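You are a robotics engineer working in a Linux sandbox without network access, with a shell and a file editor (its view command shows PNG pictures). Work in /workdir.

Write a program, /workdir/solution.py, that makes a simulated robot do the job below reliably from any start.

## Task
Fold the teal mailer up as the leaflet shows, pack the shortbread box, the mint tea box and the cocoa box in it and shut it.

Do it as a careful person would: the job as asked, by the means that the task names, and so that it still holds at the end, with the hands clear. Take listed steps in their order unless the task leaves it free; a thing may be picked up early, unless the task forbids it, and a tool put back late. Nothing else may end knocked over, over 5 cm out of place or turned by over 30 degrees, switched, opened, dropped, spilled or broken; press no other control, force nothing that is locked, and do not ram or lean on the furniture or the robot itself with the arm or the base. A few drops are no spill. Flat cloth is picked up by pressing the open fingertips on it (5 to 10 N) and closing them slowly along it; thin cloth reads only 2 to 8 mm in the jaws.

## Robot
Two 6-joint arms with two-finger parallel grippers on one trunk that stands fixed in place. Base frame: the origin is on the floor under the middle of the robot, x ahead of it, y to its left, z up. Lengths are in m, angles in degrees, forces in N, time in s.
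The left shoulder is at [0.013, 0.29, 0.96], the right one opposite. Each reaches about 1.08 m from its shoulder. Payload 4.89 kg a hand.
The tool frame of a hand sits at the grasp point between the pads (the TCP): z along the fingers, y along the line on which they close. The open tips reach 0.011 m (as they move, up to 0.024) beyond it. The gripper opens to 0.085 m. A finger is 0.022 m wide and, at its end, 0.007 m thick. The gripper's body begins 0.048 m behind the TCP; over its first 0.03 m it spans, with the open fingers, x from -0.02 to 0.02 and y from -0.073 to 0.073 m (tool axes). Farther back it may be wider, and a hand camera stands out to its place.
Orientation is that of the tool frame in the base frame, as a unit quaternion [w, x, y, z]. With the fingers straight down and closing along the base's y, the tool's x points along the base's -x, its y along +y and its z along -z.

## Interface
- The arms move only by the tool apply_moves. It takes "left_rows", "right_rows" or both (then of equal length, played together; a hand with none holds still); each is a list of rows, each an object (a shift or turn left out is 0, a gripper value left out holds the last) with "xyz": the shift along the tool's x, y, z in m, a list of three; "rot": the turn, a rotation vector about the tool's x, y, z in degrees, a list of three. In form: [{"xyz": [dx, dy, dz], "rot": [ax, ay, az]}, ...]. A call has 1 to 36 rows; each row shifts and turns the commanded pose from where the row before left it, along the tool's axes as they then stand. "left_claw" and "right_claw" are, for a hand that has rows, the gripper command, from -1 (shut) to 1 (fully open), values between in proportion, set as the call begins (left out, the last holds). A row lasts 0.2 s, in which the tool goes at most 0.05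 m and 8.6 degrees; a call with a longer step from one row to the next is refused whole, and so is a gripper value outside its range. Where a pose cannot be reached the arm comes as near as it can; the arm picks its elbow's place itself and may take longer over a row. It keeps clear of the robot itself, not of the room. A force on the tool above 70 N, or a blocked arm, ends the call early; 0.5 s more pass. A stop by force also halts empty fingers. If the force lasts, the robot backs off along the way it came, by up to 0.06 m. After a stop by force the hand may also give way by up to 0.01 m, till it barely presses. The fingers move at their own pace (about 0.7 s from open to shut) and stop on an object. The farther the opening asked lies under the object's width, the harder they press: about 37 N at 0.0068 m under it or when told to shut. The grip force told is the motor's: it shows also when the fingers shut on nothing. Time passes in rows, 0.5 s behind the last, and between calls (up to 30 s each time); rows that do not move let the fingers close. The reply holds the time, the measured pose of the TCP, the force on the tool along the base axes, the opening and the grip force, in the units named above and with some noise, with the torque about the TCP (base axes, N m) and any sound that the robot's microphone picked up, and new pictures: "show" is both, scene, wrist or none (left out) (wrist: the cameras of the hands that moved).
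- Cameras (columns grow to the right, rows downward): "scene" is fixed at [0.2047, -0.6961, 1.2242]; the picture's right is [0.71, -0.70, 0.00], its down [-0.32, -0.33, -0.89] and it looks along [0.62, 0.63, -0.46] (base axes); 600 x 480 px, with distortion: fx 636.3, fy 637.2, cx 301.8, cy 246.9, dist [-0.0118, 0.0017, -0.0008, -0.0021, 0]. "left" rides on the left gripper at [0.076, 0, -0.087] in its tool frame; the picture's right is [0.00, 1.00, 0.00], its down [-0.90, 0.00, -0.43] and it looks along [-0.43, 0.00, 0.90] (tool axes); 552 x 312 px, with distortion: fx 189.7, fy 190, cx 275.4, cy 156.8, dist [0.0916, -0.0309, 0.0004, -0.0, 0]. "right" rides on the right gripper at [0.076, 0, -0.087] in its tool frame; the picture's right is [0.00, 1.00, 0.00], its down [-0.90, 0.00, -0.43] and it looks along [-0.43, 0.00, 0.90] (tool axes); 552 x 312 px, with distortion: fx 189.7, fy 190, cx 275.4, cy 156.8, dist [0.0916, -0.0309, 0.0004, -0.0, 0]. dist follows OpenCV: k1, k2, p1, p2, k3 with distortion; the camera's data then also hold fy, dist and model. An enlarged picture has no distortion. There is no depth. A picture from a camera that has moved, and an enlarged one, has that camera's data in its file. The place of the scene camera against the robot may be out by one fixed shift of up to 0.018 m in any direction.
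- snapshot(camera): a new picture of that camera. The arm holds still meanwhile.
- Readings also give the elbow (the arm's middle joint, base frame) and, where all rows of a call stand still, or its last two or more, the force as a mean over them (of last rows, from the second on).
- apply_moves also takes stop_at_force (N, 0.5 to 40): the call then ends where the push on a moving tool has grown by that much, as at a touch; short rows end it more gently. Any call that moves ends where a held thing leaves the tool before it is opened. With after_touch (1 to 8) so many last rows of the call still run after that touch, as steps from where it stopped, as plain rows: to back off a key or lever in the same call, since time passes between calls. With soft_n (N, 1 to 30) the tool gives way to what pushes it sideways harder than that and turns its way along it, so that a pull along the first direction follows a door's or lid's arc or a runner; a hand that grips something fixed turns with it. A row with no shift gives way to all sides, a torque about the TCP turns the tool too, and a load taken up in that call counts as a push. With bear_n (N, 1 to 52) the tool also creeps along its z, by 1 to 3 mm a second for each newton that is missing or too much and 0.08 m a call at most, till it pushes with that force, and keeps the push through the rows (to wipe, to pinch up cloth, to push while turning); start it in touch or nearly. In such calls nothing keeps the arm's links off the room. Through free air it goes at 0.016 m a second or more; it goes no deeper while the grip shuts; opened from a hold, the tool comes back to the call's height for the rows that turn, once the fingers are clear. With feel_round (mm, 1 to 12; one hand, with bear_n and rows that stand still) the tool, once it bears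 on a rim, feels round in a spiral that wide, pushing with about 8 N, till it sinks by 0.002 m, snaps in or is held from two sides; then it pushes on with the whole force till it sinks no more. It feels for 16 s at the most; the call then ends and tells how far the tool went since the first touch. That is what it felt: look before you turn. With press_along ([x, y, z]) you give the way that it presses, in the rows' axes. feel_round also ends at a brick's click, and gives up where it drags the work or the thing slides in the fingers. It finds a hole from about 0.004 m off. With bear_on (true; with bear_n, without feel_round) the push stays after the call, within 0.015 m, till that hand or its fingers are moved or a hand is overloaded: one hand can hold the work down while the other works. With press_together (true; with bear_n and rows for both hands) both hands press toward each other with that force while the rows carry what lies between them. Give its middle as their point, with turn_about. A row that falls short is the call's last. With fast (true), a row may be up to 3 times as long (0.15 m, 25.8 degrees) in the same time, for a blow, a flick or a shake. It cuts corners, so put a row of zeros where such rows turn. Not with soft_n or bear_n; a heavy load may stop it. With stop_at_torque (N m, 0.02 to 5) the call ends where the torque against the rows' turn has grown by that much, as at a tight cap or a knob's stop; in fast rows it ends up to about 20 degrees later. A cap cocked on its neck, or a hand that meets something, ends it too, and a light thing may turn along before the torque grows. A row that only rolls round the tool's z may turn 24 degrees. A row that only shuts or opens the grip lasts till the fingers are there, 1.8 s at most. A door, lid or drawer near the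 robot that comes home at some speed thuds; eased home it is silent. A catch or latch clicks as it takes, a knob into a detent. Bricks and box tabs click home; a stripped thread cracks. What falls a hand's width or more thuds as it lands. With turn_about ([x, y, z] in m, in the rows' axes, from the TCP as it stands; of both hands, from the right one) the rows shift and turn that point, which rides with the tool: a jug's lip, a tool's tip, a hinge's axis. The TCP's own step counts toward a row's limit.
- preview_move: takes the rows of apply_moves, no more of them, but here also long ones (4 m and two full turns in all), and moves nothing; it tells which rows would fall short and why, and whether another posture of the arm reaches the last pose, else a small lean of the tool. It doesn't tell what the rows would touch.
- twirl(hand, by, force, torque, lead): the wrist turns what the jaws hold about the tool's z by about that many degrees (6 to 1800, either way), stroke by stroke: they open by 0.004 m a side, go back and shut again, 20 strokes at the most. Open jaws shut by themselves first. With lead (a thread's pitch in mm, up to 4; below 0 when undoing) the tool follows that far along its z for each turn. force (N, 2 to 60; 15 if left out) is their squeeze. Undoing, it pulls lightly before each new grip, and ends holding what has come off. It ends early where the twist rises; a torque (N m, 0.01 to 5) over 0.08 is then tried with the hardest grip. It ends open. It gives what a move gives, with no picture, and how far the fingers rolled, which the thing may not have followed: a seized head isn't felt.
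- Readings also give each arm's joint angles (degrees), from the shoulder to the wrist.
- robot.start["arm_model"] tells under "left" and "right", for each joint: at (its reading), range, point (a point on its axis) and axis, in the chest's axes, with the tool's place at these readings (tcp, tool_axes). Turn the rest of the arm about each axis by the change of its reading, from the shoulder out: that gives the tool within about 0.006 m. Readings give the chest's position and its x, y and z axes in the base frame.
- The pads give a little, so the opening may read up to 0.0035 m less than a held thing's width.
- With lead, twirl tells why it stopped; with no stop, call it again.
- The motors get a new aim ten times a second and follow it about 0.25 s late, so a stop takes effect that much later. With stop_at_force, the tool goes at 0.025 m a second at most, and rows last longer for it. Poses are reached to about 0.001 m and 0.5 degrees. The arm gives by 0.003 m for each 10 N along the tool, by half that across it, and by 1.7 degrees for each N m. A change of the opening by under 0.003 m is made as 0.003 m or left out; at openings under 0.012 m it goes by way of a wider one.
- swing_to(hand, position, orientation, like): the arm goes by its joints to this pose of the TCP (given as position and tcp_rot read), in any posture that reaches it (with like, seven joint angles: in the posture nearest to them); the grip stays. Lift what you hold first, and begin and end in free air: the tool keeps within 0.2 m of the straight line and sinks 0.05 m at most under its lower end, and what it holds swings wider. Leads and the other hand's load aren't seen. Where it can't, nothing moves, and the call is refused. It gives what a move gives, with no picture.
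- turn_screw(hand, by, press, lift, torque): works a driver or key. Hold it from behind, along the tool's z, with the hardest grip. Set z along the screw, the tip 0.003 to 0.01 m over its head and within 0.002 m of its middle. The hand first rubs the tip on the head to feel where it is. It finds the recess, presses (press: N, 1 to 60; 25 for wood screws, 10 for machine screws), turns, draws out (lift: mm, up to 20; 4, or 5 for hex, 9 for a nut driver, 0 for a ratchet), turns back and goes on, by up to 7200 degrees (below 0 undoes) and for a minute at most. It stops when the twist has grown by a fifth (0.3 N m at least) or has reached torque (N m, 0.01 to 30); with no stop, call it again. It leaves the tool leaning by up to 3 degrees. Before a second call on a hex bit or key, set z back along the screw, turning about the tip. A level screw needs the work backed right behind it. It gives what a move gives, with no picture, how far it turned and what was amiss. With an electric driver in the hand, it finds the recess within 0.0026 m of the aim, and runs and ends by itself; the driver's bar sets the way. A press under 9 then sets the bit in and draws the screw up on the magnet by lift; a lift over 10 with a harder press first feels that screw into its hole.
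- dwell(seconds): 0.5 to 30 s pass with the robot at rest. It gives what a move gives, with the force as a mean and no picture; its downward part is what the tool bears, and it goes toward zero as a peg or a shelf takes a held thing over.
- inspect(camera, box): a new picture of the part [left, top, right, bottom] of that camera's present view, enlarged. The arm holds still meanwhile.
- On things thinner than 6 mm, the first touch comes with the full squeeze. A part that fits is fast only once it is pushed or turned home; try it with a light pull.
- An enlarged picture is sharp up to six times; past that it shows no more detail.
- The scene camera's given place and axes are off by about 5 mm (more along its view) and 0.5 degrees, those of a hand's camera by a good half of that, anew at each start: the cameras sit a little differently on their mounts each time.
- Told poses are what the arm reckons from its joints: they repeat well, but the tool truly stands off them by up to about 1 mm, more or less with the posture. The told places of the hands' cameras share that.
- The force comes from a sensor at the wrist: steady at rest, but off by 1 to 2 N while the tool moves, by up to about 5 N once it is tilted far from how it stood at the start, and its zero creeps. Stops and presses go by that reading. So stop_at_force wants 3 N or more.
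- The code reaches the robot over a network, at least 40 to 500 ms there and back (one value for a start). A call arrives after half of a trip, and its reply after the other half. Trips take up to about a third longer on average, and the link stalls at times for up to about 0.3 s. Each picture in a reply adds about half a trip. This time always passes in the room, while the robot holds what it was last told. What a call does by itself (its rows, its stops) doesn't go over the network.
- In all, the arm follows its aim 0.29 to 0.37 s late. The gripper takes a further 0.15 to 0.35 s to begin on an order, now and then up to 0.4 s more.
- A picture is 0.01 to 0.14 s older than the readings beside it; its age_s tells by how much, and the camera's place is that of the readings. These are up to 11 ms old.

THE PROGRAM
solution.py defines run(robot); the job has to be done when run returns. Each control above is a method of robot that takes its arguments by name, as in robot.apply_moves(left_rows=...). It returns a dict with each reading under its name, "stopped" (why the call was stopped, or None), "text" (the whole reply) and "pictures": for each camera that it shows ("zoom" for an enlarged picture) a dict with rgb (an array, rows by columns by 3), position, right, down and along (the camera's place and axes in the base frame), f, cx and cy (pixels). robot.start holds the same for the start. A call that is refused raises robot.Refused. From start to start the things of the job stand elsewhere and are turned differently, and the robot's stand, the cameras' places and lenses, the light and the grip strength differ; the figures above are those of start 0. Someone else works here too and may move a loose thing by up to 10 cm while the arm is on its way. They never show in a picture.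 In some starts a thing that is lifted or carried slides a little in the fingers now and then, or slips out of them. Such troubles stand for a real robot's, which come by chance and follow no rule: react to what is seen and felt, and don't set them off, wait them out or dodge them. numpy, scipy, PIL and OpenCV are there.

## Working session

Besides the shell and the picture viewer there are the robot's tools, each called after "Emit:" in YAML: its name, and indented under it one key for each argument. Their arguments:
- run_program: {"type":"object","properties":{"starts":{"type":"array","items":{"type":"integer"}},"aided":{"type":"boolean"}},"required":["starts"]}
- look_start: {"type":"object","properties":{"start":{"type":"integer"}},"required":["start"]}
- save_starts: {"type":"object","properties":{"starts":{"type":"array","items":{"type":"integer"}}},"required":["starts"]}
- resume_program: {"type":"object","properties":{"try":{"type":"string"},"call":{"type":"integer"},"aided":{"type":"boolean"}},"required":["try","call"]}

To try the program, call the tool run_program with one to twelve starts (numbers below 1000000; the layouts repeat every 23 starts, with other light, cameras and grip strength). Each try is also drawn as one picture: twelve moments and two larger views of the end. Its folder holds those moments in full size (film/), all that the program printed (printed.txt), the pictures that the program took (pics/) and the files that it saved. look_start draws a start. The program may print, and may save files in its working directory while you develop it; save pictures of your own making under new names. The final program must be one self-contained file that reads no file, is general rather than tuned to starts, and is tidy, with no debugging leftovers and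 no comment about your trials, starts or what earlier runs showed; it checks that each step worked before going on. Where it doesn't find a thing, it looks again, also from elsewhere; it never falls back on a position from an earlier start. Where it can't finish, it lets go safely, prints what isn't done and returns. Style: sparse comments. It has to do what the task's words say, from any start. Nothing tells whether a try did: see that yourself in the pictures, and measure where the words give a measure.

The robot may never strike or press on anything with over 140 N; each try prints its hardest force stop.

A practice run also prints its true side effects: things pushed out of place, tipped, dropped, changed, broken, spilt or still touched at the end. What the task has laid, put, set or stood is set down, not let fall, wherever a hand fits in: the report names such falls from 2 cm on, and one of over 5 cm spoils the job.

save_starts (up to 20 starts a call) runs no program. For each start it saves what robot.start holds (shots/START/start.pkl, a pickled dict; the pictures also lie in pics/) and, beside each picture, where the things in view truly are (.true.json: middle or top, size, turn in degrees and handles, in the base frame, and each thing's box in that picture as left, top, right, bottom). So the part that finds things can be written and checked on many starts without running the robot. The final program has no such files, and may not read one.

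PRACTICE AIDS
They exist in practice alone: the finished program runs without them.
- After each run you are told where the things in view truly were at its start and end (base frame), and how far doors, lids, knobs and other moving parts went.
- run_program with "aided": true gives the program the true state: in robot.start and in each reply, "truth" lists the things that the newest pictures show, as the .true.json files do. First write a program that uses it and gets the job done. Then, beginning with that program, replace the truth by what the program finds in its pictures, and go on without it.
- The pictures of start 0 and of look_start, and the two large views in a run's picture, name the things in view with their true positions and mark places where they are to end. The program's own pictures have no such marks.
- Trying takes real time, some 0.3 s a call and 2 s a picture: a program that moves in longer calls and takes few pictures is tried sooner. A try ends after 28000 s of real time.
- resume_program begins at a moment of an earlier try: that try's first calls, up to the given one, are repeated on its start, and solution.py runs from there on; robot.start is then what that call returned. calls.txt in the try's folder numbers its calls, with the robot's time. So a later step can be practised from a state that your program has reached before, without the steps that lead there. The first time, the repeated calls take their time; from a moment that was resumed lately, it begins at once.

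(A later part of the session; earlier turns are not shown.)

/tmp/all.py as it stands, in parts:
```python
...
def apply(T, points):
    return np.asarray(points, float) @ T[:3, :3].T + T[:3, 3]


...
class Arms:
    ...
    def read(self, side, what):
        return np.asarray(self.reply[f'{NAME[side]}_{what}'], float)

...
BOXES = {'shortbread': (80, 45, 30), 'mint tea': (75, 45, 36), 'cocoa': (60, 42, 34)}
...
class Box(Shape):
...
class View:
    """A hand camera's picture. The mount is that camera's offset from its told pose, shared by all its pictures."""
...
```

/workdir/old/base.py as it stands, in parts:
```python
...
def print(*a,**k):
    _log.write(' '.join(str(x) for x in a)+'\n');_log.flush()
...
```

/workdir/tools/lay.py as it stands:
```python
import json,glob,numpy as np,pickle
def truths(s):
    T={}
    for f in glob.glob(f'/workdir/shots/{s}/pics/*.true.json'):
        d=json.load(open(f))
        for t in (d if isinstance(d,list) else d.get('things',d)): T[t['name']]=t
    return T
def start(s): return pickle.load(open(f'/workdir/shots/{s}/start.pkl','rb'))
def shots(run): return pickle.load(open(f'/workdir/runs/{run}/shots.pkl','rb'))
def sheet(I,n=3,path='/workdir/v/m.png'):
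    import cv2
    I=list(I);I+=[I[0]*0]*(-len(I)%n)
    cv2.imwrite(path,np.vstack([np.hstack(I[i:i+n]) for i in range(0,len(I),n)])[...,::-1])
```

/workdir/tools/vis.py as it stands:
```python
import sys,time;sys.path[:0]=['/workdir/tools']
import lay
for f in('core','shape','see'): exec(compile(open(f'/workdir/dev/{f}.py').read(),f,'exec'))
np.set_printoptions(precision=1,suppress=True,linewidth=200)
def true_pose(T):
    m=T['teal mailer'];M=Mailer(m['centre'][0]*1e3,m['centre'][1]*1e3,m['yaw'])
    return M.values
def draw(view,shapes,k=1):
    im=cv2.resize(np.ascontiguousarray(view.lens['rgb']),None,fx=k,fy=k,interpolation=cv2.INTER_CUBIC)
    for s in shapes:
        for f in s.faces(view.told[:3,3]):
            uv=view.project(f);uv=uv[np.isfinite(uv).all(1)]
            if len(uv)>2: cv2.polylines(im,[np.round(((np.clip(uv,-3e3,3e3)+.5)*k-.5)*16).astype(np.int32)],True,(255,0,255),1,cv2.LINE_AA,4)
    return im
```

Emit:
run_program:
  starts: [0,3,8,9,12,13,17]
  aided: true

```text
start 0: the program crashed; ended at 735 s after 308 calls; force stops 0; side effects: tea mailer flap is still touched; post tea is still touched; picture: runs/040_start0/film.png
truly, at the start (base frame, m): teal mailer middle [0.752, -0.072, 0.741], turned -58.0 degrees; shortbread box middle [0.738, -0.439, 0.755], turned -154.0 degrees; teal mailer inside top [0.755, -0.07, 0.743], turned -58.0 degrees; mint tea box middle [0.925, 0.242, 0.758], turned 56.0 degrees; cocoa box middle [0.814, -0.339, 0.757], turned -134.0 degrees; teal mailer left inner wall middle [0.652, 0.088, 0.741], turned to 0.0 degrees (shut 90.0, open 0.0); teal mailer left wall top middle [0.669, 0.06, 0.741], turned to 0.0 degrees (shut 90.0, open 0.0); teal mailer left front ear middle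 [0.616, -0.02, 0.741], turned to -0.0 degrees (shut 90.0, open 0.0); teal mailer left outer wall middle [0.686, 0.033, 0.741], turned to -0.0 degrees (shut 90.0, open 0.0); teal mailer left back ear middle [0.764, 0.073, 0.741], turned to 0.0 degrees (shut 90.0, open 0.0); teal mailer right front ear middle [0.739, -0.216, 0.741], turned to -0.0 degrees (shut 90.0, open 0.0); teal mailer front wall middle [0.677, -0.119, 0.741], turned to 0.0 degrees (shut 90.0, open 0.0); teal mailer left lid wing middle [0.846, 0.11, 0.741], turned to 0.0 degrees (shut 90.0, open 0.0); teal mailer back wall middle [0.827, -0.025, 0.741], turned to -0.0 degrees (shut 90.0, open 0.0); teal mailer right outer wall middle [0.817, -0.176, 0.741], turned to -0.0 degrees (shut 90.0, open 0.0); teal mailer right wall top middle [0.834, -0.204, 0.741], turned to 0.0 degrees (shut 90.0, open 0.0)
truly, at the end (base frame, m): teal mailer middle [0.656, -0.045, 0.742], turned -90.0 degrees; shortbread box middle [0.66, -0.092, 0.759], turned -180.0 degrees; teal mailer inside top [0.66, -0.045, 0.744], turned -90.0 degrees; mint tea box middle [0.655, -0.01, 0.832], turned 1.0 degrees; cocoa box middle [0.885, -0.459, 0.757], turned -133.0 degrees; teal mailer left lid wing middle [0.705, 0.035, 0.862], turned to 97.2 degrees (shut 90.0, open 0.0); teal mailer lid middle [0.726, -0.045, 0.857], turned to -9.4 degrees (shut 90.0, open 0.0); teal mailer left wall top middle [0.657, 0.046, 0.801], turned to 93.7 degrees (shut 90.0, open 0.0); teal mailer left inner wall middle [0.656, 0.042, 0.772], turned to 86.1 degrees (shut 90.0, open 0.0); teal mailer left outer wall middle [0.656, 0.049, 0.772], turned to 89.6 degrees (shut 90.0, open 0.0); teal mailer front wall middle [0.597, -0.044, 0.772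], turned to 90.3 degrees (shut 90.0, open 0.0); teal mailer tuck flap middle [0.723, -0.045, 0.936], turned to 40.6 degrees (shut 90.0, open 0.0); teal mailer back wall middle [0.715, -0.045, 0.771], turned to 89.8 degrees (shut 90.0, open 0.0); teal mailer right lid wing middle [0.705, -0.126, 0.862], turned to 90.8 degrees (shut 90.0, open 0.0); teal mailer right wall top middle [0.656, -0.135, 0.801], turned to 94.0 degrees (shut 90.0, open 0.0); teal mailer right inner wall middle [0.656, -0.131, 0.772], turned to 85.8 degrees (shut 90.0, open 0.0)
truly, parts that move: teal mailer left inner wall turns from 90 (shut) to 0 (open) degrees: 0 at the start, 0 to 101.3 on the way, 86.1 at the end; teal mailer left wall top turns from 90 (shut) to 0 (open) degrees: 0 at the start, 0 to 115.1 on the way, 93.7 at the end; teal mailer left front ear turns from 90 (shut) to 0 (open) degrees: -0 at the start, -73.7 to 168.7 on the way, 89.5 at the end; teal mailer left outer wall turns from 90 (shut) to 0 (open) degrees: -0 at the start, -0 to 90.4 on the way, 89.6 at the end; teal mailer left back ear turns from 90 (shut) to 0 (open) degrees: 0 at the start, -68.2 to 165.5 on the way, 89.5 at the end; teal mailer right front ear turns from 90 (shut) to 0 (open) degrees: -0 at the start, -72.8 to 170.6 on the way, 89.5 at the end; teal mailer front wall turns from 90 (shut) to 0 (open) degrees: 0 at the start, -1.1 to 159.6 on the way, 90.3 at the end; teal mailer left lid wing turns from 90 (shut) to 0 (open) degrees: 0 at the start, 0 to 165 on the way, 97.2 at the end
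Traceback (most recent call last):
  File "solution.py", line 1366, in run
    try: job.do(); log('DONE')
         ~~~~~~^^
  File "solution.py", line 1263, in do
    self.pack()
    ~~~~~~~~~^^
  File "solution.py", line 1239, in pack
    self.porter.pack(name, slot)
    ~~~~~~~~~~~~~~~~^^^^^^^^^^^^
  File "solution.py", line 879, in pack
    self.arms.move({side: [*leave[slid:], at(side * 200, -32, over), shifted(home, dz=60), shifted(home, dz=24)]}, step=20)
                            ~~~~~^^^^^^^
TypeError: slice indices must be integers or None or have an __index__ method

start 3: the program ran to its end; ended at 809 s after 355 calls; force stops 0; side effects: none; picture: runs/040_start3/film.png
truly, at the start (base frame, m): teal mailer middle [0.763, -0.088, 0.741], turned -95.0 degrees; shortbread box middle [0.899, -0.443, 0.755], turned -106.0 degrees; teal mailer inside top [0.767, -0.088, 0.743], turned -95.0 degrees; mint tea box middle [0.939, 0.235, 0.758], turned 176.0 degrees; cocoa box middle [1.045, -0.369, 0.757], turned 88.0 degrees; teal mailer right inner wall middle [0.748, -0.275, 0.741], turned to 0.0 degrees (shut 90.0, open 0.0); teal mailer right wall top middle [0.75, -0.243, 0.741], turned to 0.0 degrees (shut 90.0, open 0.0); teal mailer right front ear middle [0.667, -0.196, 0.741], turned to -0.0 degrees (shut 90.0, open 0.0); teal mailer right outer wall middle [0.753, -0.21, 0.741], turned to -0.0 degrees (shut 90.0, open 0.0); teal mailer right back ear middle [0.841, -0.21, 0.741], turned to 0.0 degrees (shut 90.0, open 0.0); teal mailer left front ear middle [0.686, 0.035, 0.741], turned to -0.0 degrees (shut 90.0, open 0.0); teal mailer left inner wall middle [0.779, 0.1, 0.741], turned to 0.0 degrees (shut 90.0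, open 0.0); teal mailer left wall top middle [0.776, 0.068, 0.741], turned to 0.0 degrees (shut 90.0, open 0.0); teal mailer left outer wall middle [0.773, 0.035, 0.741], turned to -0.0 degrees (shut 90.0, open 0.0); teal mailer front wall middle [0.675, -0.08, 0.741], turned to 0.0 degrees (shut 90.0, open 0.0); teal mailer right lid wing middle [0.931, -0.206, 0.741], turned to 0.0 degrees (shut 90.0, open 0.0)
truly, at the end (base frame, m): teal mailer middle [0.703, -0.037, 0.741], turned -88.0 degrees; shortbread box middle [0.708, -0.085, 0.758], turned -177.0 degrees; teal mailer inside top [0.707, -0.037, 0.743], turned -88.0 degrees; mint tea box middle [0.707, 0.01, 0.761], turned -178.0 degrees; cocoa box middle [0.698, -0.04, 0.76], turned -178.0 degrees; teal mailer left lid wing middle [0.754, 0.044, 0.863], turned to 97.1 degrees (shut 90.0, open 0.0); teal mailer left wall top middle [0.7, 0.053, 0.8], turned to 93.7 degrees (shut 90.0, open 0.0); teal mailer right lid wing middle [0.759, -0.116, 0.863], turned to 94.9 degrees (shut 90.0, open 0.0); teal mailer right wall top middle [0.706, -0.128, 0.8], turned to 93.9 degrees (shut 90.0, open 0.0); teal mailer tuck flap middle [0.776, -0.035, 0.932], turned to 52.7 degrees (shut 90.0, open 0.0); teal mailer left outer wall middle [0.7, 0.056, 0.771], turned to 89.6 degrees (shut 90.0, open 0.0); teal mailer left inner wall middle [0.7, 0.049, 0.771], turned to 86.2 degrees (shut 90.0, open 0.0); teal mailer right outer wall middle [0.706, -0.131, 0.771], turned to 89.6 degrees (shut 90.0, open 0.0); teal mailer right inner wall middle [0.706, -0.124, 0.771], turned to 86.2 degrees (shut 90.0, open 0.0); teal mailer front wall middle [0.644, -0.04, 0.771], turned to 90.5 degrees (shut 90.0, open 0.0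); teal mailer lid middle [0.777, -0.035, 0.856], turned to -15.0 degrees (shut 90.0, open 0.0)
truly, parts that move: teal mailer right inner wall turns from 90 (shut) to 0 (open) degrees: 0 at the start, 0 to 109.7 on the way, 86.2 at the end; teal mailer right wall top turns from 90 (shut) to 0 (open) degrees: 0 at the start, 0 to 114.2 on the way, 93.9 at the end; teal mailer right front ear turns from 90 (shut) to 0 (open) degrees: -0 at the start, -73 to 167.9 on the way, 89.5 at the end; teal mailer right outer wall turns from 90 (shut) to 0 (open) degrees: -0 at the start, -0 to 90.5 on the way, 89.6 at the end; teal mailer right back ear turns from 90 (shut) to 0 (open) degrees: 0 at the start, -65.3 to 167 on the way, 89.5 at the end; teal mailer left front ear turns from 90 (shut) to 0 (open) degrees: -0 at the start, -73.8 to 169.9 on the way, 89.5 at the end; teal mailer left inner wall turns from 90 (shut) to 0 (open) degrees: 0 at the start, 0 to 109.5 on the way, 86.2 at the end; teal mailer left wall top turns from 90 (shut) to 0 (open) degrees: 0 at the start, 0 to 115.1 on the way, 93.7 at the end

start 8: the program ran to its end; ended at 75 s after 57 calls; force stops 0; side effects: none; picture: runs/040_start8/film.png
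truly, at the start (base frame, m): teal mailer middle [0.766, -0.25, 0.741], turned -62.0 degrees; shortbread box middle [0.749, -0.477, 0.755], turned 170.0 degrees; teal mailer inside top [0.769, -0.248, 0.743], turned -62.0 degrees; mint tea box middle [0.839, 0.257, 0.758], turned -38.0 degrees; cocoa box middle [0.983, -0.348, 0.757], turned 75.0 degrees; teal mailer right front ear middle [0.744, -0.393, 0.741], turned to -0.0 degrees (shut 90.0, open 0.0); teal mailer front wall middle [0.688, -0.292, 0.741], turned to 0.0 degrees (shut 90.0, open 0.0); teal mailer left inner wall middle [0.676, -0.084, 0.741], turned to 0.0 degrees (shut 90.0, open 0.0); teal mailer left wall top middle [0.692, -0.113, 0.741], turned to 0.0 degrees (shut 90.0, open 0.0); teal mailer left front ear middle [0.634, -0.189, 0.741], turned to -0.0 degrees (shut 90.0, open 0.0); teal mailer right outer wall middle [0.824, -0.358, 0.741], turned to -0.0 degrees (shut 90.0, open 0.0); teal mailer right wall top middle [0.839, -0.387, 0.741], turned to 0.0 degrees (shut 90.0, open 0.0); teal mailer right inner wall middle [0.855, -0.416, 0.741], turned to 0.0 degrees (shut 90.0, open 0.0); teal mailer left outer wall middle [0.707, -0.142, 0.741], turned to -0.0 degrees (shut 90.0, open 0.0); teal mailer left back ear middle [0.787, -0.106, 0.741], turned to 0.0 degrees (shut 90.0, open 0.0)
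truly, at the end (base frame, m): teal mailer middle [0.766, -0.25, 0.741], turned -62.0 degrees; shortbread box middle [0.749, -0.477, 0.755], turned 170.0 degrees; teal mailer inside top [0.769, -0.248, 0.743], turned -62.0 degrees; mint tea box middle [0.921, 0.276, 0.758], turned -42.0 degrees; cocoa box middle [0.983, -0.348, 0.757], turned 75.0 degrees; teal mailer front wall middle [0.688, -0.292, 0.741], turned to 0.0 degrees (shut 90.0, open 0.0); teal mailer right outer wall middle [0.824, -0.358, 0.741], turned to -0.0 degrees (shut 90.0, open 0.0); teal mailer back wall middle [0.844, -0.208, 0.741], turned to -0.0 degrees (shut 90.0, open 0.0); teal mailer right front ear middle [0.744, -0.393, 0.741], turned to -0.0 degrees (shut 90.0, open 0.0); teal mailer right wall top middle [0.839, -0.387, 0.741], turned to 0.0 degrees (shut 90.0, open 0.0); teal mailer right back ear middle [0.897, -0.311, 0.741], turned to 0.0 degrees (shut 90.0, open 0.0); teal mailer left outer wall middle [0.707, -0.142, 0.741], turned to -0.0 degrees (shut 90.0, open 0.0); teal mailer right inner wall middle [0.855, -0.416, 0.741], turned to 0.0 degrees (shut 90.0, open 0.0); teal mailer left front ear middle [0.634, -0.189, 0.741], turned to -0.0 degrees (shut 90.0, open 0.0); teal mailer left back ear middle [0.787, -0.106, 0.741], turned to 0.0 degrees (shut 90.0, open 0.0); teal mailer lid middle [0.92, -0.167, 0.741], turned to -0.0 degrees (shut 90.0, open 0.0)
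truly, parts that move: teal mailer right front ear turns from 90 (shut) to 0 (open) degrees: -0 at the start, -0 to -0 on the way, -0 at the end; teal mailer front wall turns from 90 (shut) to 0 (open) degrees: 0 at the start, 0 to 0 on the way, 0 at the end; teal mailer left inner wall turns from 90 (shut) to 0 (open) degrees: 0 at the start, 0 to 0 on the way, 0 at the end; teal mailer left wall top turns from 90 (shut) to 0 (open) degrees: 0 at the start, 0 to 0 on the way, 0 at the end; teal mailer left front ear turns from 90 (shut) to 0 (open) degrees: -0 at the start, -0 to -0 on the way, -0 at the end; teal mailer right outer wall turns from 90 (shut) to 0 (open) degrees: -0 at the start, -0 to -0 on the way, -0 at the end; teal mailer right wall top turns from 90 (shut) to 0 (open) degrees: 0 at the start, 0 to 0 on the way, 0 at the end; teal mailer right inner wall turns from 90 (shut) to 0 (open) degrees: 0 at the start, 0 to 0 on the way, 0 at the end

start 9: the program ran to its end; ended at 79 s after 57 calls; force stops 0; side effects: none; picture: runs/040_start9/film.png
truly, at the start (base frame, m): teal mailer middle [0.735, -0.183, 0.741], turned 107.0 degrees; shortbread box middle [0.722, -0.429, 0.755], turned 161.0 degrees; teal mailer inside top [0.732, -0.184, 0.743], turned 107.0 degrees; mint tea box middle [0.846, 0.077, 0.758], turned -36.0 degrees; cocoa box middle [0.951, -0.381, 0.757], turned 152.0 degrees; teal mailer left lid wing middle [0.597, -0.333, 0.741], turned to 0.0 degrees (shut 90.0, open 0.0); teal mailer left back ear middle [0.686, -0.319, 0.741], turned to 0.0 degrees (shut 90.0, open 0.0); teal mailer lid middle [0.568, -0.234, 0.741], turned to -0.0 degrees (shut 90.0, open 0.0); teal mailer tuck flap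 middle [0.488, -0.258, 0.741], turned to -0.0 degrees (shut 90.0, open 0.0); teal mailer back wall middle [0.651, -0.208, 0.741], turned to -0.0 degrees (shut 90.0, open 0.0); teal mailer left wall top middle [0.781, -0.332, 0.741], turned to 0.0 degrees (shut 90.0, open 0.0); teal mailer left outer wall middle [0.771, -0.3, 0.741], turned to -0.0 degrees (shut 90.0, open 0.0); teal mailer left inner wall middle [0.79, -0.363, 0.741], turned to 0.0 degrees (shut 90.0, open 0.0); teal mailer right inner wall middle [0.681, -0.002, 0.741], turned to 0.0 degrees (shut 90.0, open 0.0); teal mailer right lid wing middle [0.536, -0.135, 0.741], turned to 0.0 degrees (shut 90.0, open 0.0); teal mailer right wall top middle [0.69, -0.033, 0.741], turned to 0.0 degrees (shut 90.0, open 0.0)
truly, at the end (base frame, m): teal mailer middle [0.735, -0.183, 0.741], turned 107.0 degrees; shortbread box middle [0.723, -0.426, 0.755], turned 162.0 degrees; teal mailer inside top [0.732, -0.184, 0.743], turned 107.0 degrees; mint tea box middle [0.846, 0.077, 0.758], turned -36.0 degrees; cocoa box middle [0.951, -0.381, 0.757], turned 152.0 degrees; teal mailer left inner wall middle [0.79, -0.363, 0.741], turned to 0.0 degrees (shut 90.0, open 0.0); teal mailer left wall top middle [0.781, -0.332, 0.741], turned to 0.0 degrees (shut 90.0, open 0.0); teal mailer left back ear middle [0.686, -0.319, 0.741], turned to 0.0 degrees (shut 90.0, open 0.0); teal mailer left outer wall middle [0.771, -0.3, 0.741], turned to -0.0 degrees (shut 90.0, open 0.0); teal mailer left lid wing middle [0.597, -0.333, 0.741], turned to 0.0 degrees (shut 90.0, open 0.0); teal mailer left front ear middle [0.853, -0.268, 0.741], turned to -0.0 degrees (shut 90.0, open 0.0); teal mailer right inner wall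 middle [0.681, -0.002, 0.741], turned to 0.0 degrees (shut 90.0, open 0.0); teal mailer right wall top middle [0.69, -0.033, 0.741], turned to 0.0 degrees (shut 90.0, open 0.0); teal mailer right front ear middle [0.785, -0.046, 0.741], turned to -0.0 degrees (shut 90.0, open 0.0); teal mailer back wall middle [0.651, -0.208, 0.741], turned to -0.0 degrees (shut 90.0, open 0.0); teal mailer right outer wall middle [0.7, -0.065, 0.741], turned to -0.0 degrees (shut 90.0, open 0.0)
truly, parts that move: teal mailer left lid wing turns from 90 (shut) to 0 (open) degrees: 0 at the start, 0 to 0 on the way, 0 at the end; teal mailer left back ear turns from 90 (shut) to 0 (open) degrees: 0 at the start, 0 to 0 on the way, 0 at the end; teal mailer lid turns from 90 (shut) to 0 (open) degrees: -0 at the start, -0 to -0 on the way, -0 at the end; teal mailer tuck flap turns from 90 (shut) to 0 (open) degrees: -0 at the start, -0 to -0 on the way, -0 at the end; teal mailer back wall turns from 90 (shut) to 0 (open) degrees: -0 at the start, -0 to -0 on the way, -0 at the end; teal mailer left wall top turns from 90 (shut) to 0 (open) degrees: 0 at the start, 0 to 0 on the way, 0 at the end; teal mailer left outer wall turns from 90 (shut) to 0 (open) degrees: -0 at the start, -0 to -0 on the way, -0 at the end; teal mailer left inner wall turns from 90 (shut) to 0 (open) degrees: 0 at the start, 0 to 0 on the way, 0 at the end

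start 12: the program ran to its end; ended at 78 s after 57 calls; force stops 0; side effects: none; picture: runs/040_start12/film.png
truly, at the start (base frame, m): teal mailer middle [0.75, -0.165, 0.741], turned -2.0 degrees; shortbread box middle [0.824, -0.378, 0.755], turned -123.0 degrees; teal mailer inside top [0.75, -0.161, 0.743], turned -2.0 degrees; mint tea box middle [0.946, 0.099, 0.758], turned 71.0 degrees; cocoa box middle [1.006, -0.364, 0.757], turned -66.0 degrees; teal mailer left lid wing middle [0.653, 0.015, 0.741], turned to 0.0 degrees (shut 90.0, open 0.0); teal mailer left front ear middle [0.63, -0.248, 0.741], turned to -0.0 degrees (shut 90.0, open 0.0); teal mailer front wall middle [0.746, -0.254, 0.741], turned to 0.0 degrees (shut 90.0, open 0.0); teal mailer tuck flap middle [0.76, 0.093, 0.741], turned to -0.0 degrees (shut 90.0, open 0.0); teal mailer left back ear middle [0.637, -0.073, 0.741], turned to 0.0 degrees (shut 90.0, open 0.0); teal mailer left outer wall middle [0.627, -0.16, 0.741], turned to -0.0 degrees (shut 90.0, open 0.0); teal mailer left wall top middle [0.594, -0.159, 0.741], turned to -0.0 degrees (shut 90.0, open 0.0); teal mailer lid middle [0.757, 0.01, 0.741], turned to -0.0 degrees (shut 90.0, open 0.0); teal mailer left inner wall middle [0.562, -0.158, 0.741], turned to -0.0 degrees (shut 90.0, open 0.0); teal mailer right front ear middle [0.862, -0.257, 0.741], turned to -0.0 degrees (shut 90.0, open 0.0); teal mailer back wall middle [0.753, -0.077, 0.741], turned to -0.0 degrees (shut 90.0, open 0.0)
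truly, at the end (base frame, m): teal mailer middle [0.75, -0.165, 0.741], turned -2.0 degrees; shortbread box middle [0.819, -0.374, 0.755], turned -123.0 degrees; teal mailer inside top [0.75, -0.161, 0.743], turned -2.0 degrees; mint tea box middle [0.946, 0.099, 0.758], turned 71.0 degrees; cocoa box middle [1.006, -0.364, 0.757], turned -66.0 degrees; teal mailer right front ear middle [0.862, -0.257, 0.741], turned to -0.0 degrees (shut 90.0, open 0.0); teal mailer front wall middle [0.746, -0.254, 0.741], turned to 0.0 degrees (shut 90.0, open 0.0); teal mailer right outer wall middle [0.873, -0.17, 0.741], turned to -0.0 degrees (shut 90.0, open 0.0); teal mailer tuck flap middle [0.76, 0.093, 0.741], turned to -0.0 degrees (shut 90.0, open 0.0); teal mailer lid middle [0.757, 0.01, 0.741], turned to -0.0 degrees (shut 90.0, open 0.0); teal mailer right wall top middle [0.906, -0.172, 0.741], turned to 0.0 degrees (shut 90.0, open 0.0); teal mailer left front ear middle [0.63, -0.248, 0.741], turned to -0.0 degrees (shut 90.0, open 0.0); teal mailer left lid wing middle [0.653, 0.015, 0.741], turned to 0.0 degrees (shut 90.0, open 0.0); teal mailer right inner wall middle [0.938, -0.173, 0.741], turned to 0.0 degrees (shut 90.0, open 0.0); teal mailer right lid wing middle [0.861, 0.007, 0.741], turned to 0.0 degrees (shut 90.0, open 0.0); teal mailer back wall middle [0.753, -0.077, 0.741], turned to -0.0 degrees (shut 90.0, open 0.0)
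truly, parts that move: teal mailer left lid wing turns from 90 (shut) to 0 (open) degrees: 0 at the start, 0 to 0 on the way, 0 at the end; teal mailer left front ear turns from 90 (shut) to 0 (open) degrees: -0 at the start, -0 to -0 on the way, -0 at the end; teal mailer front wall turns from 90 (shut) to 0 (open) degrees: 0 at the start, 0 to 0 on the way, 0 at the end; teal mailer tuck flap turns from 90 (shut) to 0 (open) degrees: -0 at the start, -0 to -0 on the way, -0 at the end; teal mailer left back ear turns from 90 (shut) to 0 (open) degrees: 0 at the start, 0 to 0 on the way, 0 at the end; teal mailer left outer wall turns from 90 (shut) to 0 (open) degrees: -0 at the start, -0 to -0 on the way, -0 at the end; teal mailer left wall top turns from 90 (shut) to 0 (open) degrees: -0 at the start, -0 to -0 on the way, -0 at the end; teal mailer lid turns from 90 (shut) to 0 (open) degrees: -0 at the start, -0 to -0 on the way, -0 at the end

start 13: the program ran to its end; ended at 107 s after 67 calls; force stops 0; side effects: none; picture: runs/040_start13/film.png
truly, at the start (base frame, m): teal mailer middle [0.84, -0.057, 0.741], turned 89.0 degrees; shortbread box middle [0.925, -0.351, 0.755], turned 73.0 degrees; teal mailer inside top [0.836, -0.057, 0.743], turned 89.0 degrees; mint tea box middle [1.001, 0.193, 0.758], turned -64.0 degrees; cocoa box middle [0.665, -0.282, 0.757], turned -165.0 degrees; teal mailer right lid wing middle [0.665, 0.05, 0.741], turned to 0.0 degrees (shut 90.0, open 0.0); teal mailer right back ear middle [0.755, 0.06, 0.741], turned to 0.0 degrees (shut 90.0, open 0.0); teal mailer tuck flap middle [0.581, -0.053, 0.741], turned to -0.0 degrees (shut 90.0, open 0.0); teal mailer lid middle [0.665,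 -0.054, 0.741], turned to -0.0 degrees (shut 90.0, open 0.0); teal mailer back wall middle [0.751, -0.056, 0.741], turned to -0.0 degrees (shut 90.0, open 0.0); teal mailer right wall top middle [0.843, 0.099, 0.741], turned to 0.0 degrees (shut 90.0, open 0.0); teal mailer left lid wing middle [0.662, -0.158, 0.741], turned to 0.0 degrees (shut 90.0, open 0.0); teal mailer right inner wall middle [0.844, 0.131, 0.741], turned to 0.0 degrees (shut 90.0, open 0.0); teal mailer right outer wall middle [0.842, 0.066, 0.741], turned to -0.0 degrees (shut 90.0, open 0.0); teal mailer left back ear middle [0.751, -0.172, 0.741], turned to 0.0 degrees (shut 90.0, open 0.0); teal mailer right front ear middle [0.929, 0.057, 0.741], turned to -0.0 degrees (shut 90.0, open 0.0)
truly, at the end (base frame, m): teal mailer middle [0.84, -0.057, 0.741], turned 89.0 degrees; shortbread box middle [0.931, -0.353, 0.755], turned 71.0 degrees; teal mailer inside top [0.836, -0.057, 0.743], turned 89.0 degrees; mint tea box middle [1.001, 0.193, 0.758], turned -64.0 degrees; cocoa box middle [0.662, -0.46, 0.757], turned -166.0 degrees; teal mailer left inner wall middle [0.837, -0.245, 0.741], turned to 0.0 degrees (shut 90.0, open 0.0); teal mailer left wall top middle [0.837, -0.213, 0.741], turned to 0.0 degrees (shut 90.0, open 0.0); teal mailer left front ear middle [0.925, -0.175, 0.741], turned to -0.0 degrees (shut 90.0, open 0.0); teal mailer left outer wall middle [0.838, -0.18, 0.741], turned to -0.0 degrees (shut 90.0, open 0.0); teal mailer right back ear middle [0.755, 0.06, 0.741], turned to 0.0 degrees (shut 90.0, open 0.0); teal mailer right wall top middle [0.843, 0.099, 0.741], turned to 0.0 degrees (shut 90.0, open 0.0); teal mailer right inner wall middle [0.844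, 0.131, 0.741], turned to 0.0 degrees (shut 90.0, open 0.0); teal mailer right outer wall middle [0.842, 0.066, 0.741], turned to -0.0 degrees (shut 90.0, open 0.0); teal mailer right lid wing middle [0.665, 0.05, 0.741], turned to 0.0 degrees (shut 90.0, open 0.0); teal mailer left back ear middle [0.751, -0.172, 0.741], turned to 0.0 degrees (shut 90.0, open 0.0); teal mailer back wall middle [0.751, -0.056, 0.741], turned to -0.0 degrees (shut 90.0, open 0.0)
truly, parts that move: teal mailer right lid wing turns from 90 (shut) to 0 (open) degrees: 0 at the start, 0 to 0 on the way, 0 at the end; teal mailer right back ear turns from 90 (shut) to 0 (open) degrees: 0 at the start, 0 to 0 on the way, 0 at the end; teal mailer tuck flap turns from 90 (shut) to 0 (open) degrees: -0 at the start, -0 to -0 on the way, -0 at the end; teal mailer lid turns from 90 (shut) to 0 (open) degrees: -0 at the start, -0 to -0 on the way, -0 at the end; teal mailer back wall turns from 90 (shut) to 0 (open) degrees: -0 at the start, -0 to -0 on the way, -0 at the end; teal mailer right wall top turns from 90 (shut) to 0 (open) degrees: 0 at the start, 0 to 0 on the way, 0 at the end; teal mailer left lid wing turns from 90 (shut) to 0 (open) degrees: 0 at the start, 0 to 0 on the way, 0 at the end; teal mailer right inner wall turns from 90 (shut) to 0 (open) degrees: 0 at the start, 0 to 0 on the way, 0 at the end

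start 17: the program ran to its end; ended at 152 s after 109 calls; force stops 0; side effects: none; picture: runs/040_start17/film.png
truly, at the start (base frame, m): teal mailer middle [0.8, -0.004, 0.741], turned 146.0 degrees; shortbread box middle [0.927, -0.258, 0.755], turned 99.0 degrees; teal mailer inside top [0.798, -0.007, 0.743], turned 146.0 degrees; mint tea box middle [0.896, 0.199, 0.758], turned 1.0 degrees; cocoa box middle [0.798, -0.326, 0.757], turned -37.0 degrees; teal mailer tuck flap middle [0.657, -0.22, 0.741], turned to -0.0 degrees (shut 90.0, open 0.0); teal mailer lid middle [0.703, -0.15, 0.741], turned to -0.0 degrees (shut 90.0, open 0.0); teal mailer right lid wing middle [0.616, -0.094, 0.741], turned to 0.0 degrees (shut 90.0, open 0.0); teal mailer left lid wing middle [0.789, -0.208, 0.741], turned to 0.0 degrees (shut 90.0, open 0.0); teal mailer right inner wall middle [0.643, 0.1, 0.741], turned to 0.0 degrees (shut 90.0, open 0.0); teal mailer right wall top middle [0.67, 0.082, 0.741], turned to 0.0 degrees (shut 90.0, open 0.0); teal mailer right outer wall middle [0.697, 0.064, 0.741], turned to -0.0 degrees (shut 90.0, open 0.0); teal mailer right front ear middle [0.751, 0.133, 0.741], turned to -0.0 degrees (shut 90.0, open 0.0); teal mailer back wall middle [0.751, -0.078, 0.741], turned to -0.0 degrees (shut 90.0, open 0.0); teal mailer right back ear middle [0.655, -0.012, 0.741], turned to 0.0 degrees (shut 90.0, open 0.0); teal mailer left back ear middle [0.848, -0.141, 0.741], turned to 0.0 degrees (shut 90.0, open 0.0)
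truly, at the end (base frame, m): teal mailer middle [0.8, -0.004, 0.741], turned 146.0 degrees; shortbread box middle [0.927, -0.258, 0.755], turned 99.0 degrees; teal mailer inside top [0.798, -0.007, 0.743], turned 146.0 degrees; mint tea box middle [0.884, 0.378, 0.758], turned 2.0 degrees; cocoa box middle [0.802, -0.462, 0.757], turned -37.0 degrees; teal mailer left back ear middle [0.848, -0.141, 0.741], turned to 0.0 degrees (shut 90.0, open 0.0); teal mailer left lid wing middle [0.789, -0.208, 0.741], turned to 0.0 degrees (shut 90.0, open 0.0); teal mailer left inner wall middle [0.957, -0.108, 0.741], turned to 0.0 degrees (shut 90.0, open 0.0); teal mailer left wall top middle [0.93, -0.09, 0.741], turned to 0.0 degrees (shut 90.0, open 0.0); teal mailer left outer wall middle [0.902, -0.072, 0.741], turned to -0.0 degrees (shut 90.0, open 0.0); teal mailer lid middle [0.703, -0.15, 0.741], turned to -0.0 degrees (shut 90.0, open 0.0); teal mailer back wall middle [0.751, -0.078, 0.741], turned to -0.0 degrees (shut 90.0, open 0.0); mailer leaflet middle [1.136, -0.068, 0.873], turned -95.0 degrees; teal mailer left front ear middle [0.945, 0.005, 0.741], turned to -0.0 degrees (shut 90.0, open 0.0); teal mailer tuck flap middle [0.657, -0.22, 0.741], turned to -0.0 degrees (shut 90.0, open 0.0); teal mailer right front ear middle [0.751, 0.133, 0.741], turned to -0.0 degrees (shut 90.0, open 0.0)
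truly, parts that move: teal mailer tuck flap turns from 90 (shut) to 0 (open) degrees: -0 at the start, -0 to -0 on the way, -0 at the end; teal mailer lid turns from 90 (shut) to 0 (open) degrees: -0 at the start, -0 to -0 on the way, -0 at the end; teal mailer right lid wing turns from 90 (shut) to 0 (open) degrees: 0 at the start, 0 to 0 on the way, 0 at the end; teal mailer left lid wing turns from 90 (shut) to 0 (open) degrees: 0 at the start, 0 to 0 on the way, 0 at the end; teal mailer right inner wall turns from 90 (shut) to 0 (open) degrees: 0 at the start, 0 to 0 on the way, 0 at the end; teal mailer right wall top turns from 90 (shut) to 0 (open) degrees: 0 at the start, 0 to 0 on the way, 0 at the end; teal mailer right outer wall turns from 90 (shut) to 0 (open) degrees: -0 at the start, -0 to -0 on the way, -0 at the end; teal mailer right front ear turns from 90 (shut) to 0 (open) degrees: -0 at the start, -0 to -0 on the way, -0 at the end
```

```bash
cd /workdir; for s in 8 9 12 13 17; do echo == $s; cut -c1-150 runs/040_start$s/log.txt | tail -9; done
```

```text
== 8
  33.0 mint tea    [919.67, 278.59, 137.76] h 36.0 q 0.97 err [-1.3, 2.6, -0.2]
  38.7 gripped     44.4 6.2 0.03 -0.16
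  43.5 mint tea    [919.97, 278.41, 137.9] h 36.0 q 0.97 err [-1.0, 2.4, -0.1]
  49.9 gripped     44.4 6.3 0.33 -2.2
  54.7 mint tea    [920.25, 278.14, 137.96] h 36.0 q 0.96 err [-0.8, 2.1, -0.0]
  61.1 gripped     44.4 7.2 0.3 -5.35
  65.7 mint tea    [919.5, 279.0, 137.82] h 36.0 q 0.97 err [-1.5, 2.0, -0.2]
  71.4 gripped     44.4 7.1 0.28 -2.23
FAILED the mint tea box could not be gripped
== 9
  37.1 shortbread  [720.97, -426.37, 162.39] h 30.0 q 0.97 err [-1.0, 1.6, 0.4]
  43.0 gripped     44.5 7.6 0.3 -6.99
  47.7 shortbread  [721.33, -426.16, 162.43] h 30.0 q 0.97 err [-0.7, 0.8, 0.4]
  53.7 gripped     44.5 7.6 0.37 -6.24
  58.4 shortbread  [721.36, -425.6, 162.41] h 30.0 q 0.97 err [-0.6, 1.4, 0.4]
  64.5 gripped     44.8 5.0 0.33 -6.9
  69.2 shortbread  [721.35, -424.99, 162.69] h 30.0 q 0.96 err [-0.7, 1.0, 0.7]
  75.0 gripped     44.8 7.6 0.4 -6.44
FAILED the shortbread box could not be gripped
== 12
  35.1 shortbread  [821.14, -378.17, 57.81] h 30.0 q 0.97 err [-0.9, -1.2, -0.2]
  41.0 gripped     44.7 5.8 0.4 -5.2
  46.0 shortbread  [820.97, -376.81, 57.6] h 30.0 q 0.99 err [-1.0, 0.2, 0.6]
  52.6 gripped     44.4 5.6 0.1 -4.76
  57.8 shortbread  [819.59, -377.19, 57.66] h 30.0 q 0.99 err [-1.4, -1.2, 0.7]
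  63.6 gripped     44.4 6.0 0.23 -4.26
  68.3 shortbread  [818.7, -376.32, 57.62] h 30.0 q 0.99 err [-1.3, -1.3, 0.6]
  74.4 gripped     44.7 5.9 0.23 -5.27
FAILED the shortbread box could not be gripped
== 13
  58.4 shortbread  [928.35, -352.91, 71.6] h 30.0 q 0.94 err [1.4, -0.9, -0.4]
  66.2 gripped     44.8 6.5 0.33 -0.07
  71.3 shortbread  [929.63, -352.3, 71.41] h 30.0 q 0.91 err [1.6, -0.3, -0.6]
  78.2 gripped     44.8 6.9 0.17 -1.63
  83.5 shortbread  [930.57, -353.07, 71.05] h 30.0 q 0.91 err [1.6, -1.1, 0.1]
  91.3 gripped     44.8 6.9 0.3 0.04
  96.6 shortbread  [931.45, -354.07, 70.21] h 30.0 q 0.91 err [1.4, -1.1, -0.8]
 103.0 gripped     44.8 6.6 0.27 -0.23
FAILED the shortbread box could not be gripped
== 17
 110.2 shortbread  [926.68, -256.61, 100.03] h 30.0 q 0.74 err [-0.3, 1.4, 1.0]
 115.8 gripped     44.9 7.2 0.2 -3.42
 120.3 shortbread  [926.51, -255.76, 100.38] h 30.0 q 0.71 err [-0.5, 2.2, 1.4]
 126.7 gripped     44.9 7.5 0.2 -6.95
 131.4 shortbread  [927.0, -256.44, 100.05] h 30.0 q 0.74 err [-0.0, 1.6, 1.1]
 137.7 gripped     44.9 6.7 0.2 -3.6
 142.1 shortbread  [927.03, -255.92, 100.64] h 30.0 q 0.74 err [0.0, 2.1, 1.6]
 148.4 gripped     45.1 7.6 0.18 -1.12
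FAILED the shortbread box could not be gripped
```

```bash
cd /workdir; for s in 0 3; do echo == $s; grep -E "locate|PROBLEM|MISSED|FAILED|squeezed|gripped|carried|lowered|set down|packed|straight" runs/040_start$s/log.txt | cut -c1-190; done
```

```text
== 0
  20.5 gripped     39.2 0.1 0.07 0.36
  42.5 gripped     41.6 7.2 0.6 1.4
  47.0 carried     41.6 6.9 [-0.5, -0.2, -0.1] None
  49.6 set down    0.64 41.6 6.9
  62.7 gripped     44.4 6.1 0.1 -5.26
  74.2 gripped     44.4 8.8 0.13 -7.97
  86.2 gripped     44.4 8.5 0.53 -1.22
  89.6 carried     44.4 8.6 [-0.4, -0.1, -0.6] None
  92.3 set down    0.0 44.4 8.5
 109.2 locate      [752.2, -72.0, -57.9] err [0.2, 0.0, 0.1] 0.98
 131.9 locate      [607.1, -40.6, -90.3] err [0.1, 0.4, -0.3] 0.99
 177.9 locate      [599.6, -40.3, -90.7] err [-0.4, -0.3, 0.3] l=-8/-10 rbe=-37 lbe=-37 bw=87 0.97
 212.8 locate      [600.8, -40.7, -90.5] err [0.8, 0.3, 0.5] rfe=-40/-40 lfe=-38/-40 fw=92/92 0.96
 264.6 locate      [601.5, -40.9, -90.5] err [0.5, 0.1, 0.5] rbe=95/95 bw=79 rfe=94/96 fw=86/86 0.96
 312.5 . straight    L [-4.  8. -1.] 0 R [  3. -14.  30.] 21
 321.4 . straight    L [ -2. -10.   2.] 0 R [ 4. -3. 29.] 21
 334.4 locate      [601.6, -42.2, -89.4] err [0.6, -0.2, 0.6] l=-3/-5 lbe=92/93 bw=84 lfe=94/95 fw=89/90 0.97
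 363.3 locate      [602.2, -43.3, -89.4] err [0.2, -0.3, 0.6] lwt=65/64 0.97
 411.7 . squeezed    L [-2.  1.  1.] 9 R [ 1. -6. 40.] 21
 439.5 locate      [603.9, -43.8, -89.8] err [0.9, -0.8, 0.2] l=-6/-8 lbe=90/90 lfe=90/90 lwt=95/94 liw=85/86 low=88/90 0.96
 469.6 locate      [604.3, -43.3, -89.7] err [0.3, -0.3, 0.3] rwt=66 0.97
 517.2 . squeezed    L [-1. -7. 40.] 21 R [2. 0. 2.] 9
 545.8 locate      [607.9, -43.1, -90.0] err [0.9, -0.1, 0.0] rbe=90 bw=87 rfe=90/90 rwt=96/94 riw=85/86 row=89/90 0.95
 558.9 locate      [655.4, -43.2, -89.8] err [1.4, -0.2, 0.2] 0.96
 596.8 locate      [655.6, -43.9, -89.7] err [1.6, 0.1, 0.3] tf=42/42 0.92
 638.4 locate      [655.7, -43.4, -89.8] err [1.7, 0.6, 0.2] l=-9 rlw=94/95 0.91
 681.8 locate      [656.3, -43.6, -89.8] err [2.3, -0.6, 0.2] l=-13 bw=93 llw=98/97 0.9
 692.4 gripped     44.4 7.1 0.79 0.58
 698.7 carried     44.4 6.4 [-0.9, -0.3, 0.2] None
 704.4 lowered     False False [-0.2, -0.4, 0.3] None
 706.4 set down    0.3 44.4 6.8
 716.1 locate      [657.0, -45.4, -89.5] err [2.0, -0.4, 0.5] rlw=91/91 0.9
 716.1 packed      [48.0, 4.0, 18.0] 0 tilt 0 shortbread
 727.4 gripped     44.4 6.6 0.84 0.11
 734.9 carried     44.4 6.4 [-0.4, -1.5, 0.0] None
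 734.9 lowered     True True [-0.4, -1.5, 0.0] None
== 3
  21.1 gripped     44.4 6.0 0.27 -7.94
  31.8 gripped     44.4 5.8 0.2 -1.82
  43.3 gripped     44.4 6.6 0.07 -3.83
  55.0 gripped     44.8 3.6 0.2 -9.49
  66.3 gripped     44.4 6.1 0.13 -0.31
  77.2 gripped     44.4 6.0 0.6 -0.53
  80.3 carried     44.4 6.6 [0.3, -0.3, -0.3] None
  83.1 set down    -0.1 44.4 6.4
  96.0 gripped     59.6 6.7 0.7 -1.3
 100.7 carried     59.6 5.9 [-0.5, -0.8, 0.3] None
 103.3 set down    -0.98 59.6 6.4
 123.5 locate      [656.5, -40.4, -89.0] err [-0.5, -1.4, 0.0] 0.98
 135.4 locate      [654.0, -39.2, -90.0] err [0.0, -1.2, 0.0] 0.98
 178.7 locate      [649.1, -38.4, -89.8] err [0.1, -0.4, 0.2] l=-7/-9 rbe=-35 lbe=-35 bw=86 0.95
 212.9 locate      [650.7, -39.0, -89.6] err [0.7, -1.0, 0.4] rfe=-40/-40 lfe=-39/-40 fw=94/92 0.96
 261.7 locate      [651.2, -38.4, -89.6] err [0.2, -0.4, 0.4] rbe=94/94 bw=78 rfe=94/94 fw=84/85 0.96
 308.1 . straight    L [-4. 14.  0.] 0 R [  1. -15.  30.] 20
 315.4 . straight    L [-0. -5.  2.] 0 R [ 2. -5. 30.] 21
 327.4 locate      [651.0, -38.8, -88.1] err [0.0, -0.8, -0.1] l=-1/-2 lbe=94/93 bw=84 lfe=94/95 fw=90/90 0.94
 357.7 locate      [651.8, -40.4, -88.0] err [0.8, -0.4, -0.0] lwt=64/64 0.94
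 403.5 . squeezed    L [ 3. -2.  5.] 9 R [-1. -6. 39.] 22
 429.0 locate      [653.5, -41.0, -87.9] err [0.5, -1.0, 0.1] l=-4/-6 lbe=90/90 lfe=90/90 lwt=95/94 liw=85/86 low=90/90 0.95
 459.6 locate      [654.1, -39.6, -87.6] err [0.1, -0.6, 0.4] bw=87 rwt=64 0.94
 503.0 . squeezed    L [ 0. -5. 39.] 21 R [-4.  2.  1.] 10
 529.9 locate      [658.1, -38.6, -88.3] err [1.1, -0.6, -0.3] rbe=90 rfe=90/90 rwt=95/94 riw=85/86 row=89/90 0.95
 541.4 locate      [703.8, -37.1, -87.8] err [1.8, -1.1, 0.2] 0.95
 574.9 locate      [703.9, -37.1, -87.9] err [0.9, -1.1, 0.1] l=-16 tf=54/53 0.9
 618.9 locate      [704.2, -37.2, -87.9] err [1.2, -0.2, 0.1] rlw=94/95 0.91
 661.7 locate      [704.7, -37.1, -87.8] err [1.7, -1.1, 0.2] bw=90 llw=97/97 0.87
 672.3 gripped     44.8 5.0 0.9 0.12
 679.2 carried     44.8 4.3 [-0.4, 0.0, -0.2] None
 684.6 lowered     False False [-0.2, 0.5, -0.3] None
 686.4 set down    1.3 44.8 4.9
 696.8 locate      [704.5, -39.1, -87.7] err [1.5, -0.1, 0.3] 0.87
 696.8 packed      [47.1, 3.4, 18.0] 1 tilt 0 shortbread
 707.9 gripped     44.8 5.4 0.9 -0.73
 715.2 carried     44.8 6.3 [-0.9, -0.1, -0.1] None
 720.6 lowered     False False [-0.3, -0.3, -0.4] None
 722.6 set down    1.0 44.8 5.7
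 732.0 locate      [704.5, -38.5, -87.7] err [1.5, -1.5, 0.3] 0.87
 732.0 packed      [-46.8, 5.6, 21.0] 0 tilt 0 mint tea
 743.4 gripped     59.6 5.9 0.67 0.6
 752.8 carried     59.6 5.9 [-0.5, -0.7, 0.1] None
 757.7 lowered     False False [-0.3, -0.5, 0.4] None
 759.7 set down    0.71 59.6 5.9
 770.4 locate      [704.6, -38.0, -87.8] err [1.6, -1.0, 0.2] 0.87
 770.4 packed      [2.8, -5.1, 20.0] 1 tilt 0 cocoa
 776.7 PROBLEM     the lid the right hand cannot reach [850. -48. 911.]
 789.0 locate      [704.5, -38.2, -87.7] err [1.5, -1.2, 0.3] 0.89
 789.0 MISSED      the lid
 796.3 PROBLEM     the lid the right hand cannot reach [850. -47. 911.]
 808.5 locate      [704.7, -38.0, -87.8] err [1.7, -1.0, 0.2] rwt=100/94 0.88
 808.5 MISSED      the lid
FAILED the lid did not stay folded
```

```bash
cd /workdir; cat > /tmp/a.py <<'E'
exec(open('/workdir/tools/vis.py').read())
I=[]
for r,idx in (('040_start8',[0]),('040_start9',[0]),('040_start13',[-1]),('040_start17',[-1]),('040_start0',[-2,-1])):
    S=[s for s in lay.shots(r) if s.get('peek')]
    for i in idx:
        s=S[i];T=s['T'];v=View(s['pic'],np.array(s['mount']),s['w'])
        n=min(BOXES,key=lambda n:np.linalg.norm(np.array(s['truth'].get(n+' box',{'centre':[0,0,0]})['centre'])*1e3-T[:3,3]));b=s['truth'][n+' box'];c=np.array(b['centre'])*1e3
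        print(r,n,'in tool',apply(np.linalg.inv(T),c),'tool z',T[:3,2],'tilt',b.get('tilt'))
        B=Box(n,BOXES[n],*c[:2],b['yaw']);im=draw(v,[B] if c[2]<765 else [],2);I.append(im[130:560,330:780])
lay.sheet(I,3)
E
python3 /tmp/a.py
```

```text
040_start8 mint tea in tool [-55.2  64.6  15. ] tool z [-0.  0. -1.] tilt 0
040_start9 shortbread in tool [-1.9  0.3 12.2] tool z [-0.  0. -1.] tilt 0
040_start13 shortbread in tool [-1.1  0.6 12.4] tool z [ 0. -0. -1.] tilt 0
040_start17 shortbread in tool [-2.2 -0.4 12.9] tool z [-0.  0. -1.] tilt 0
040_start0 mint tea in tool [-0.1  0.6 22.3] tool z [-0.  0. -1.] tilt 0
040_start0 mint tea in tool [ 0.6  0.2 26.1] tool z [-0. -0. -1.] tilt 1
```

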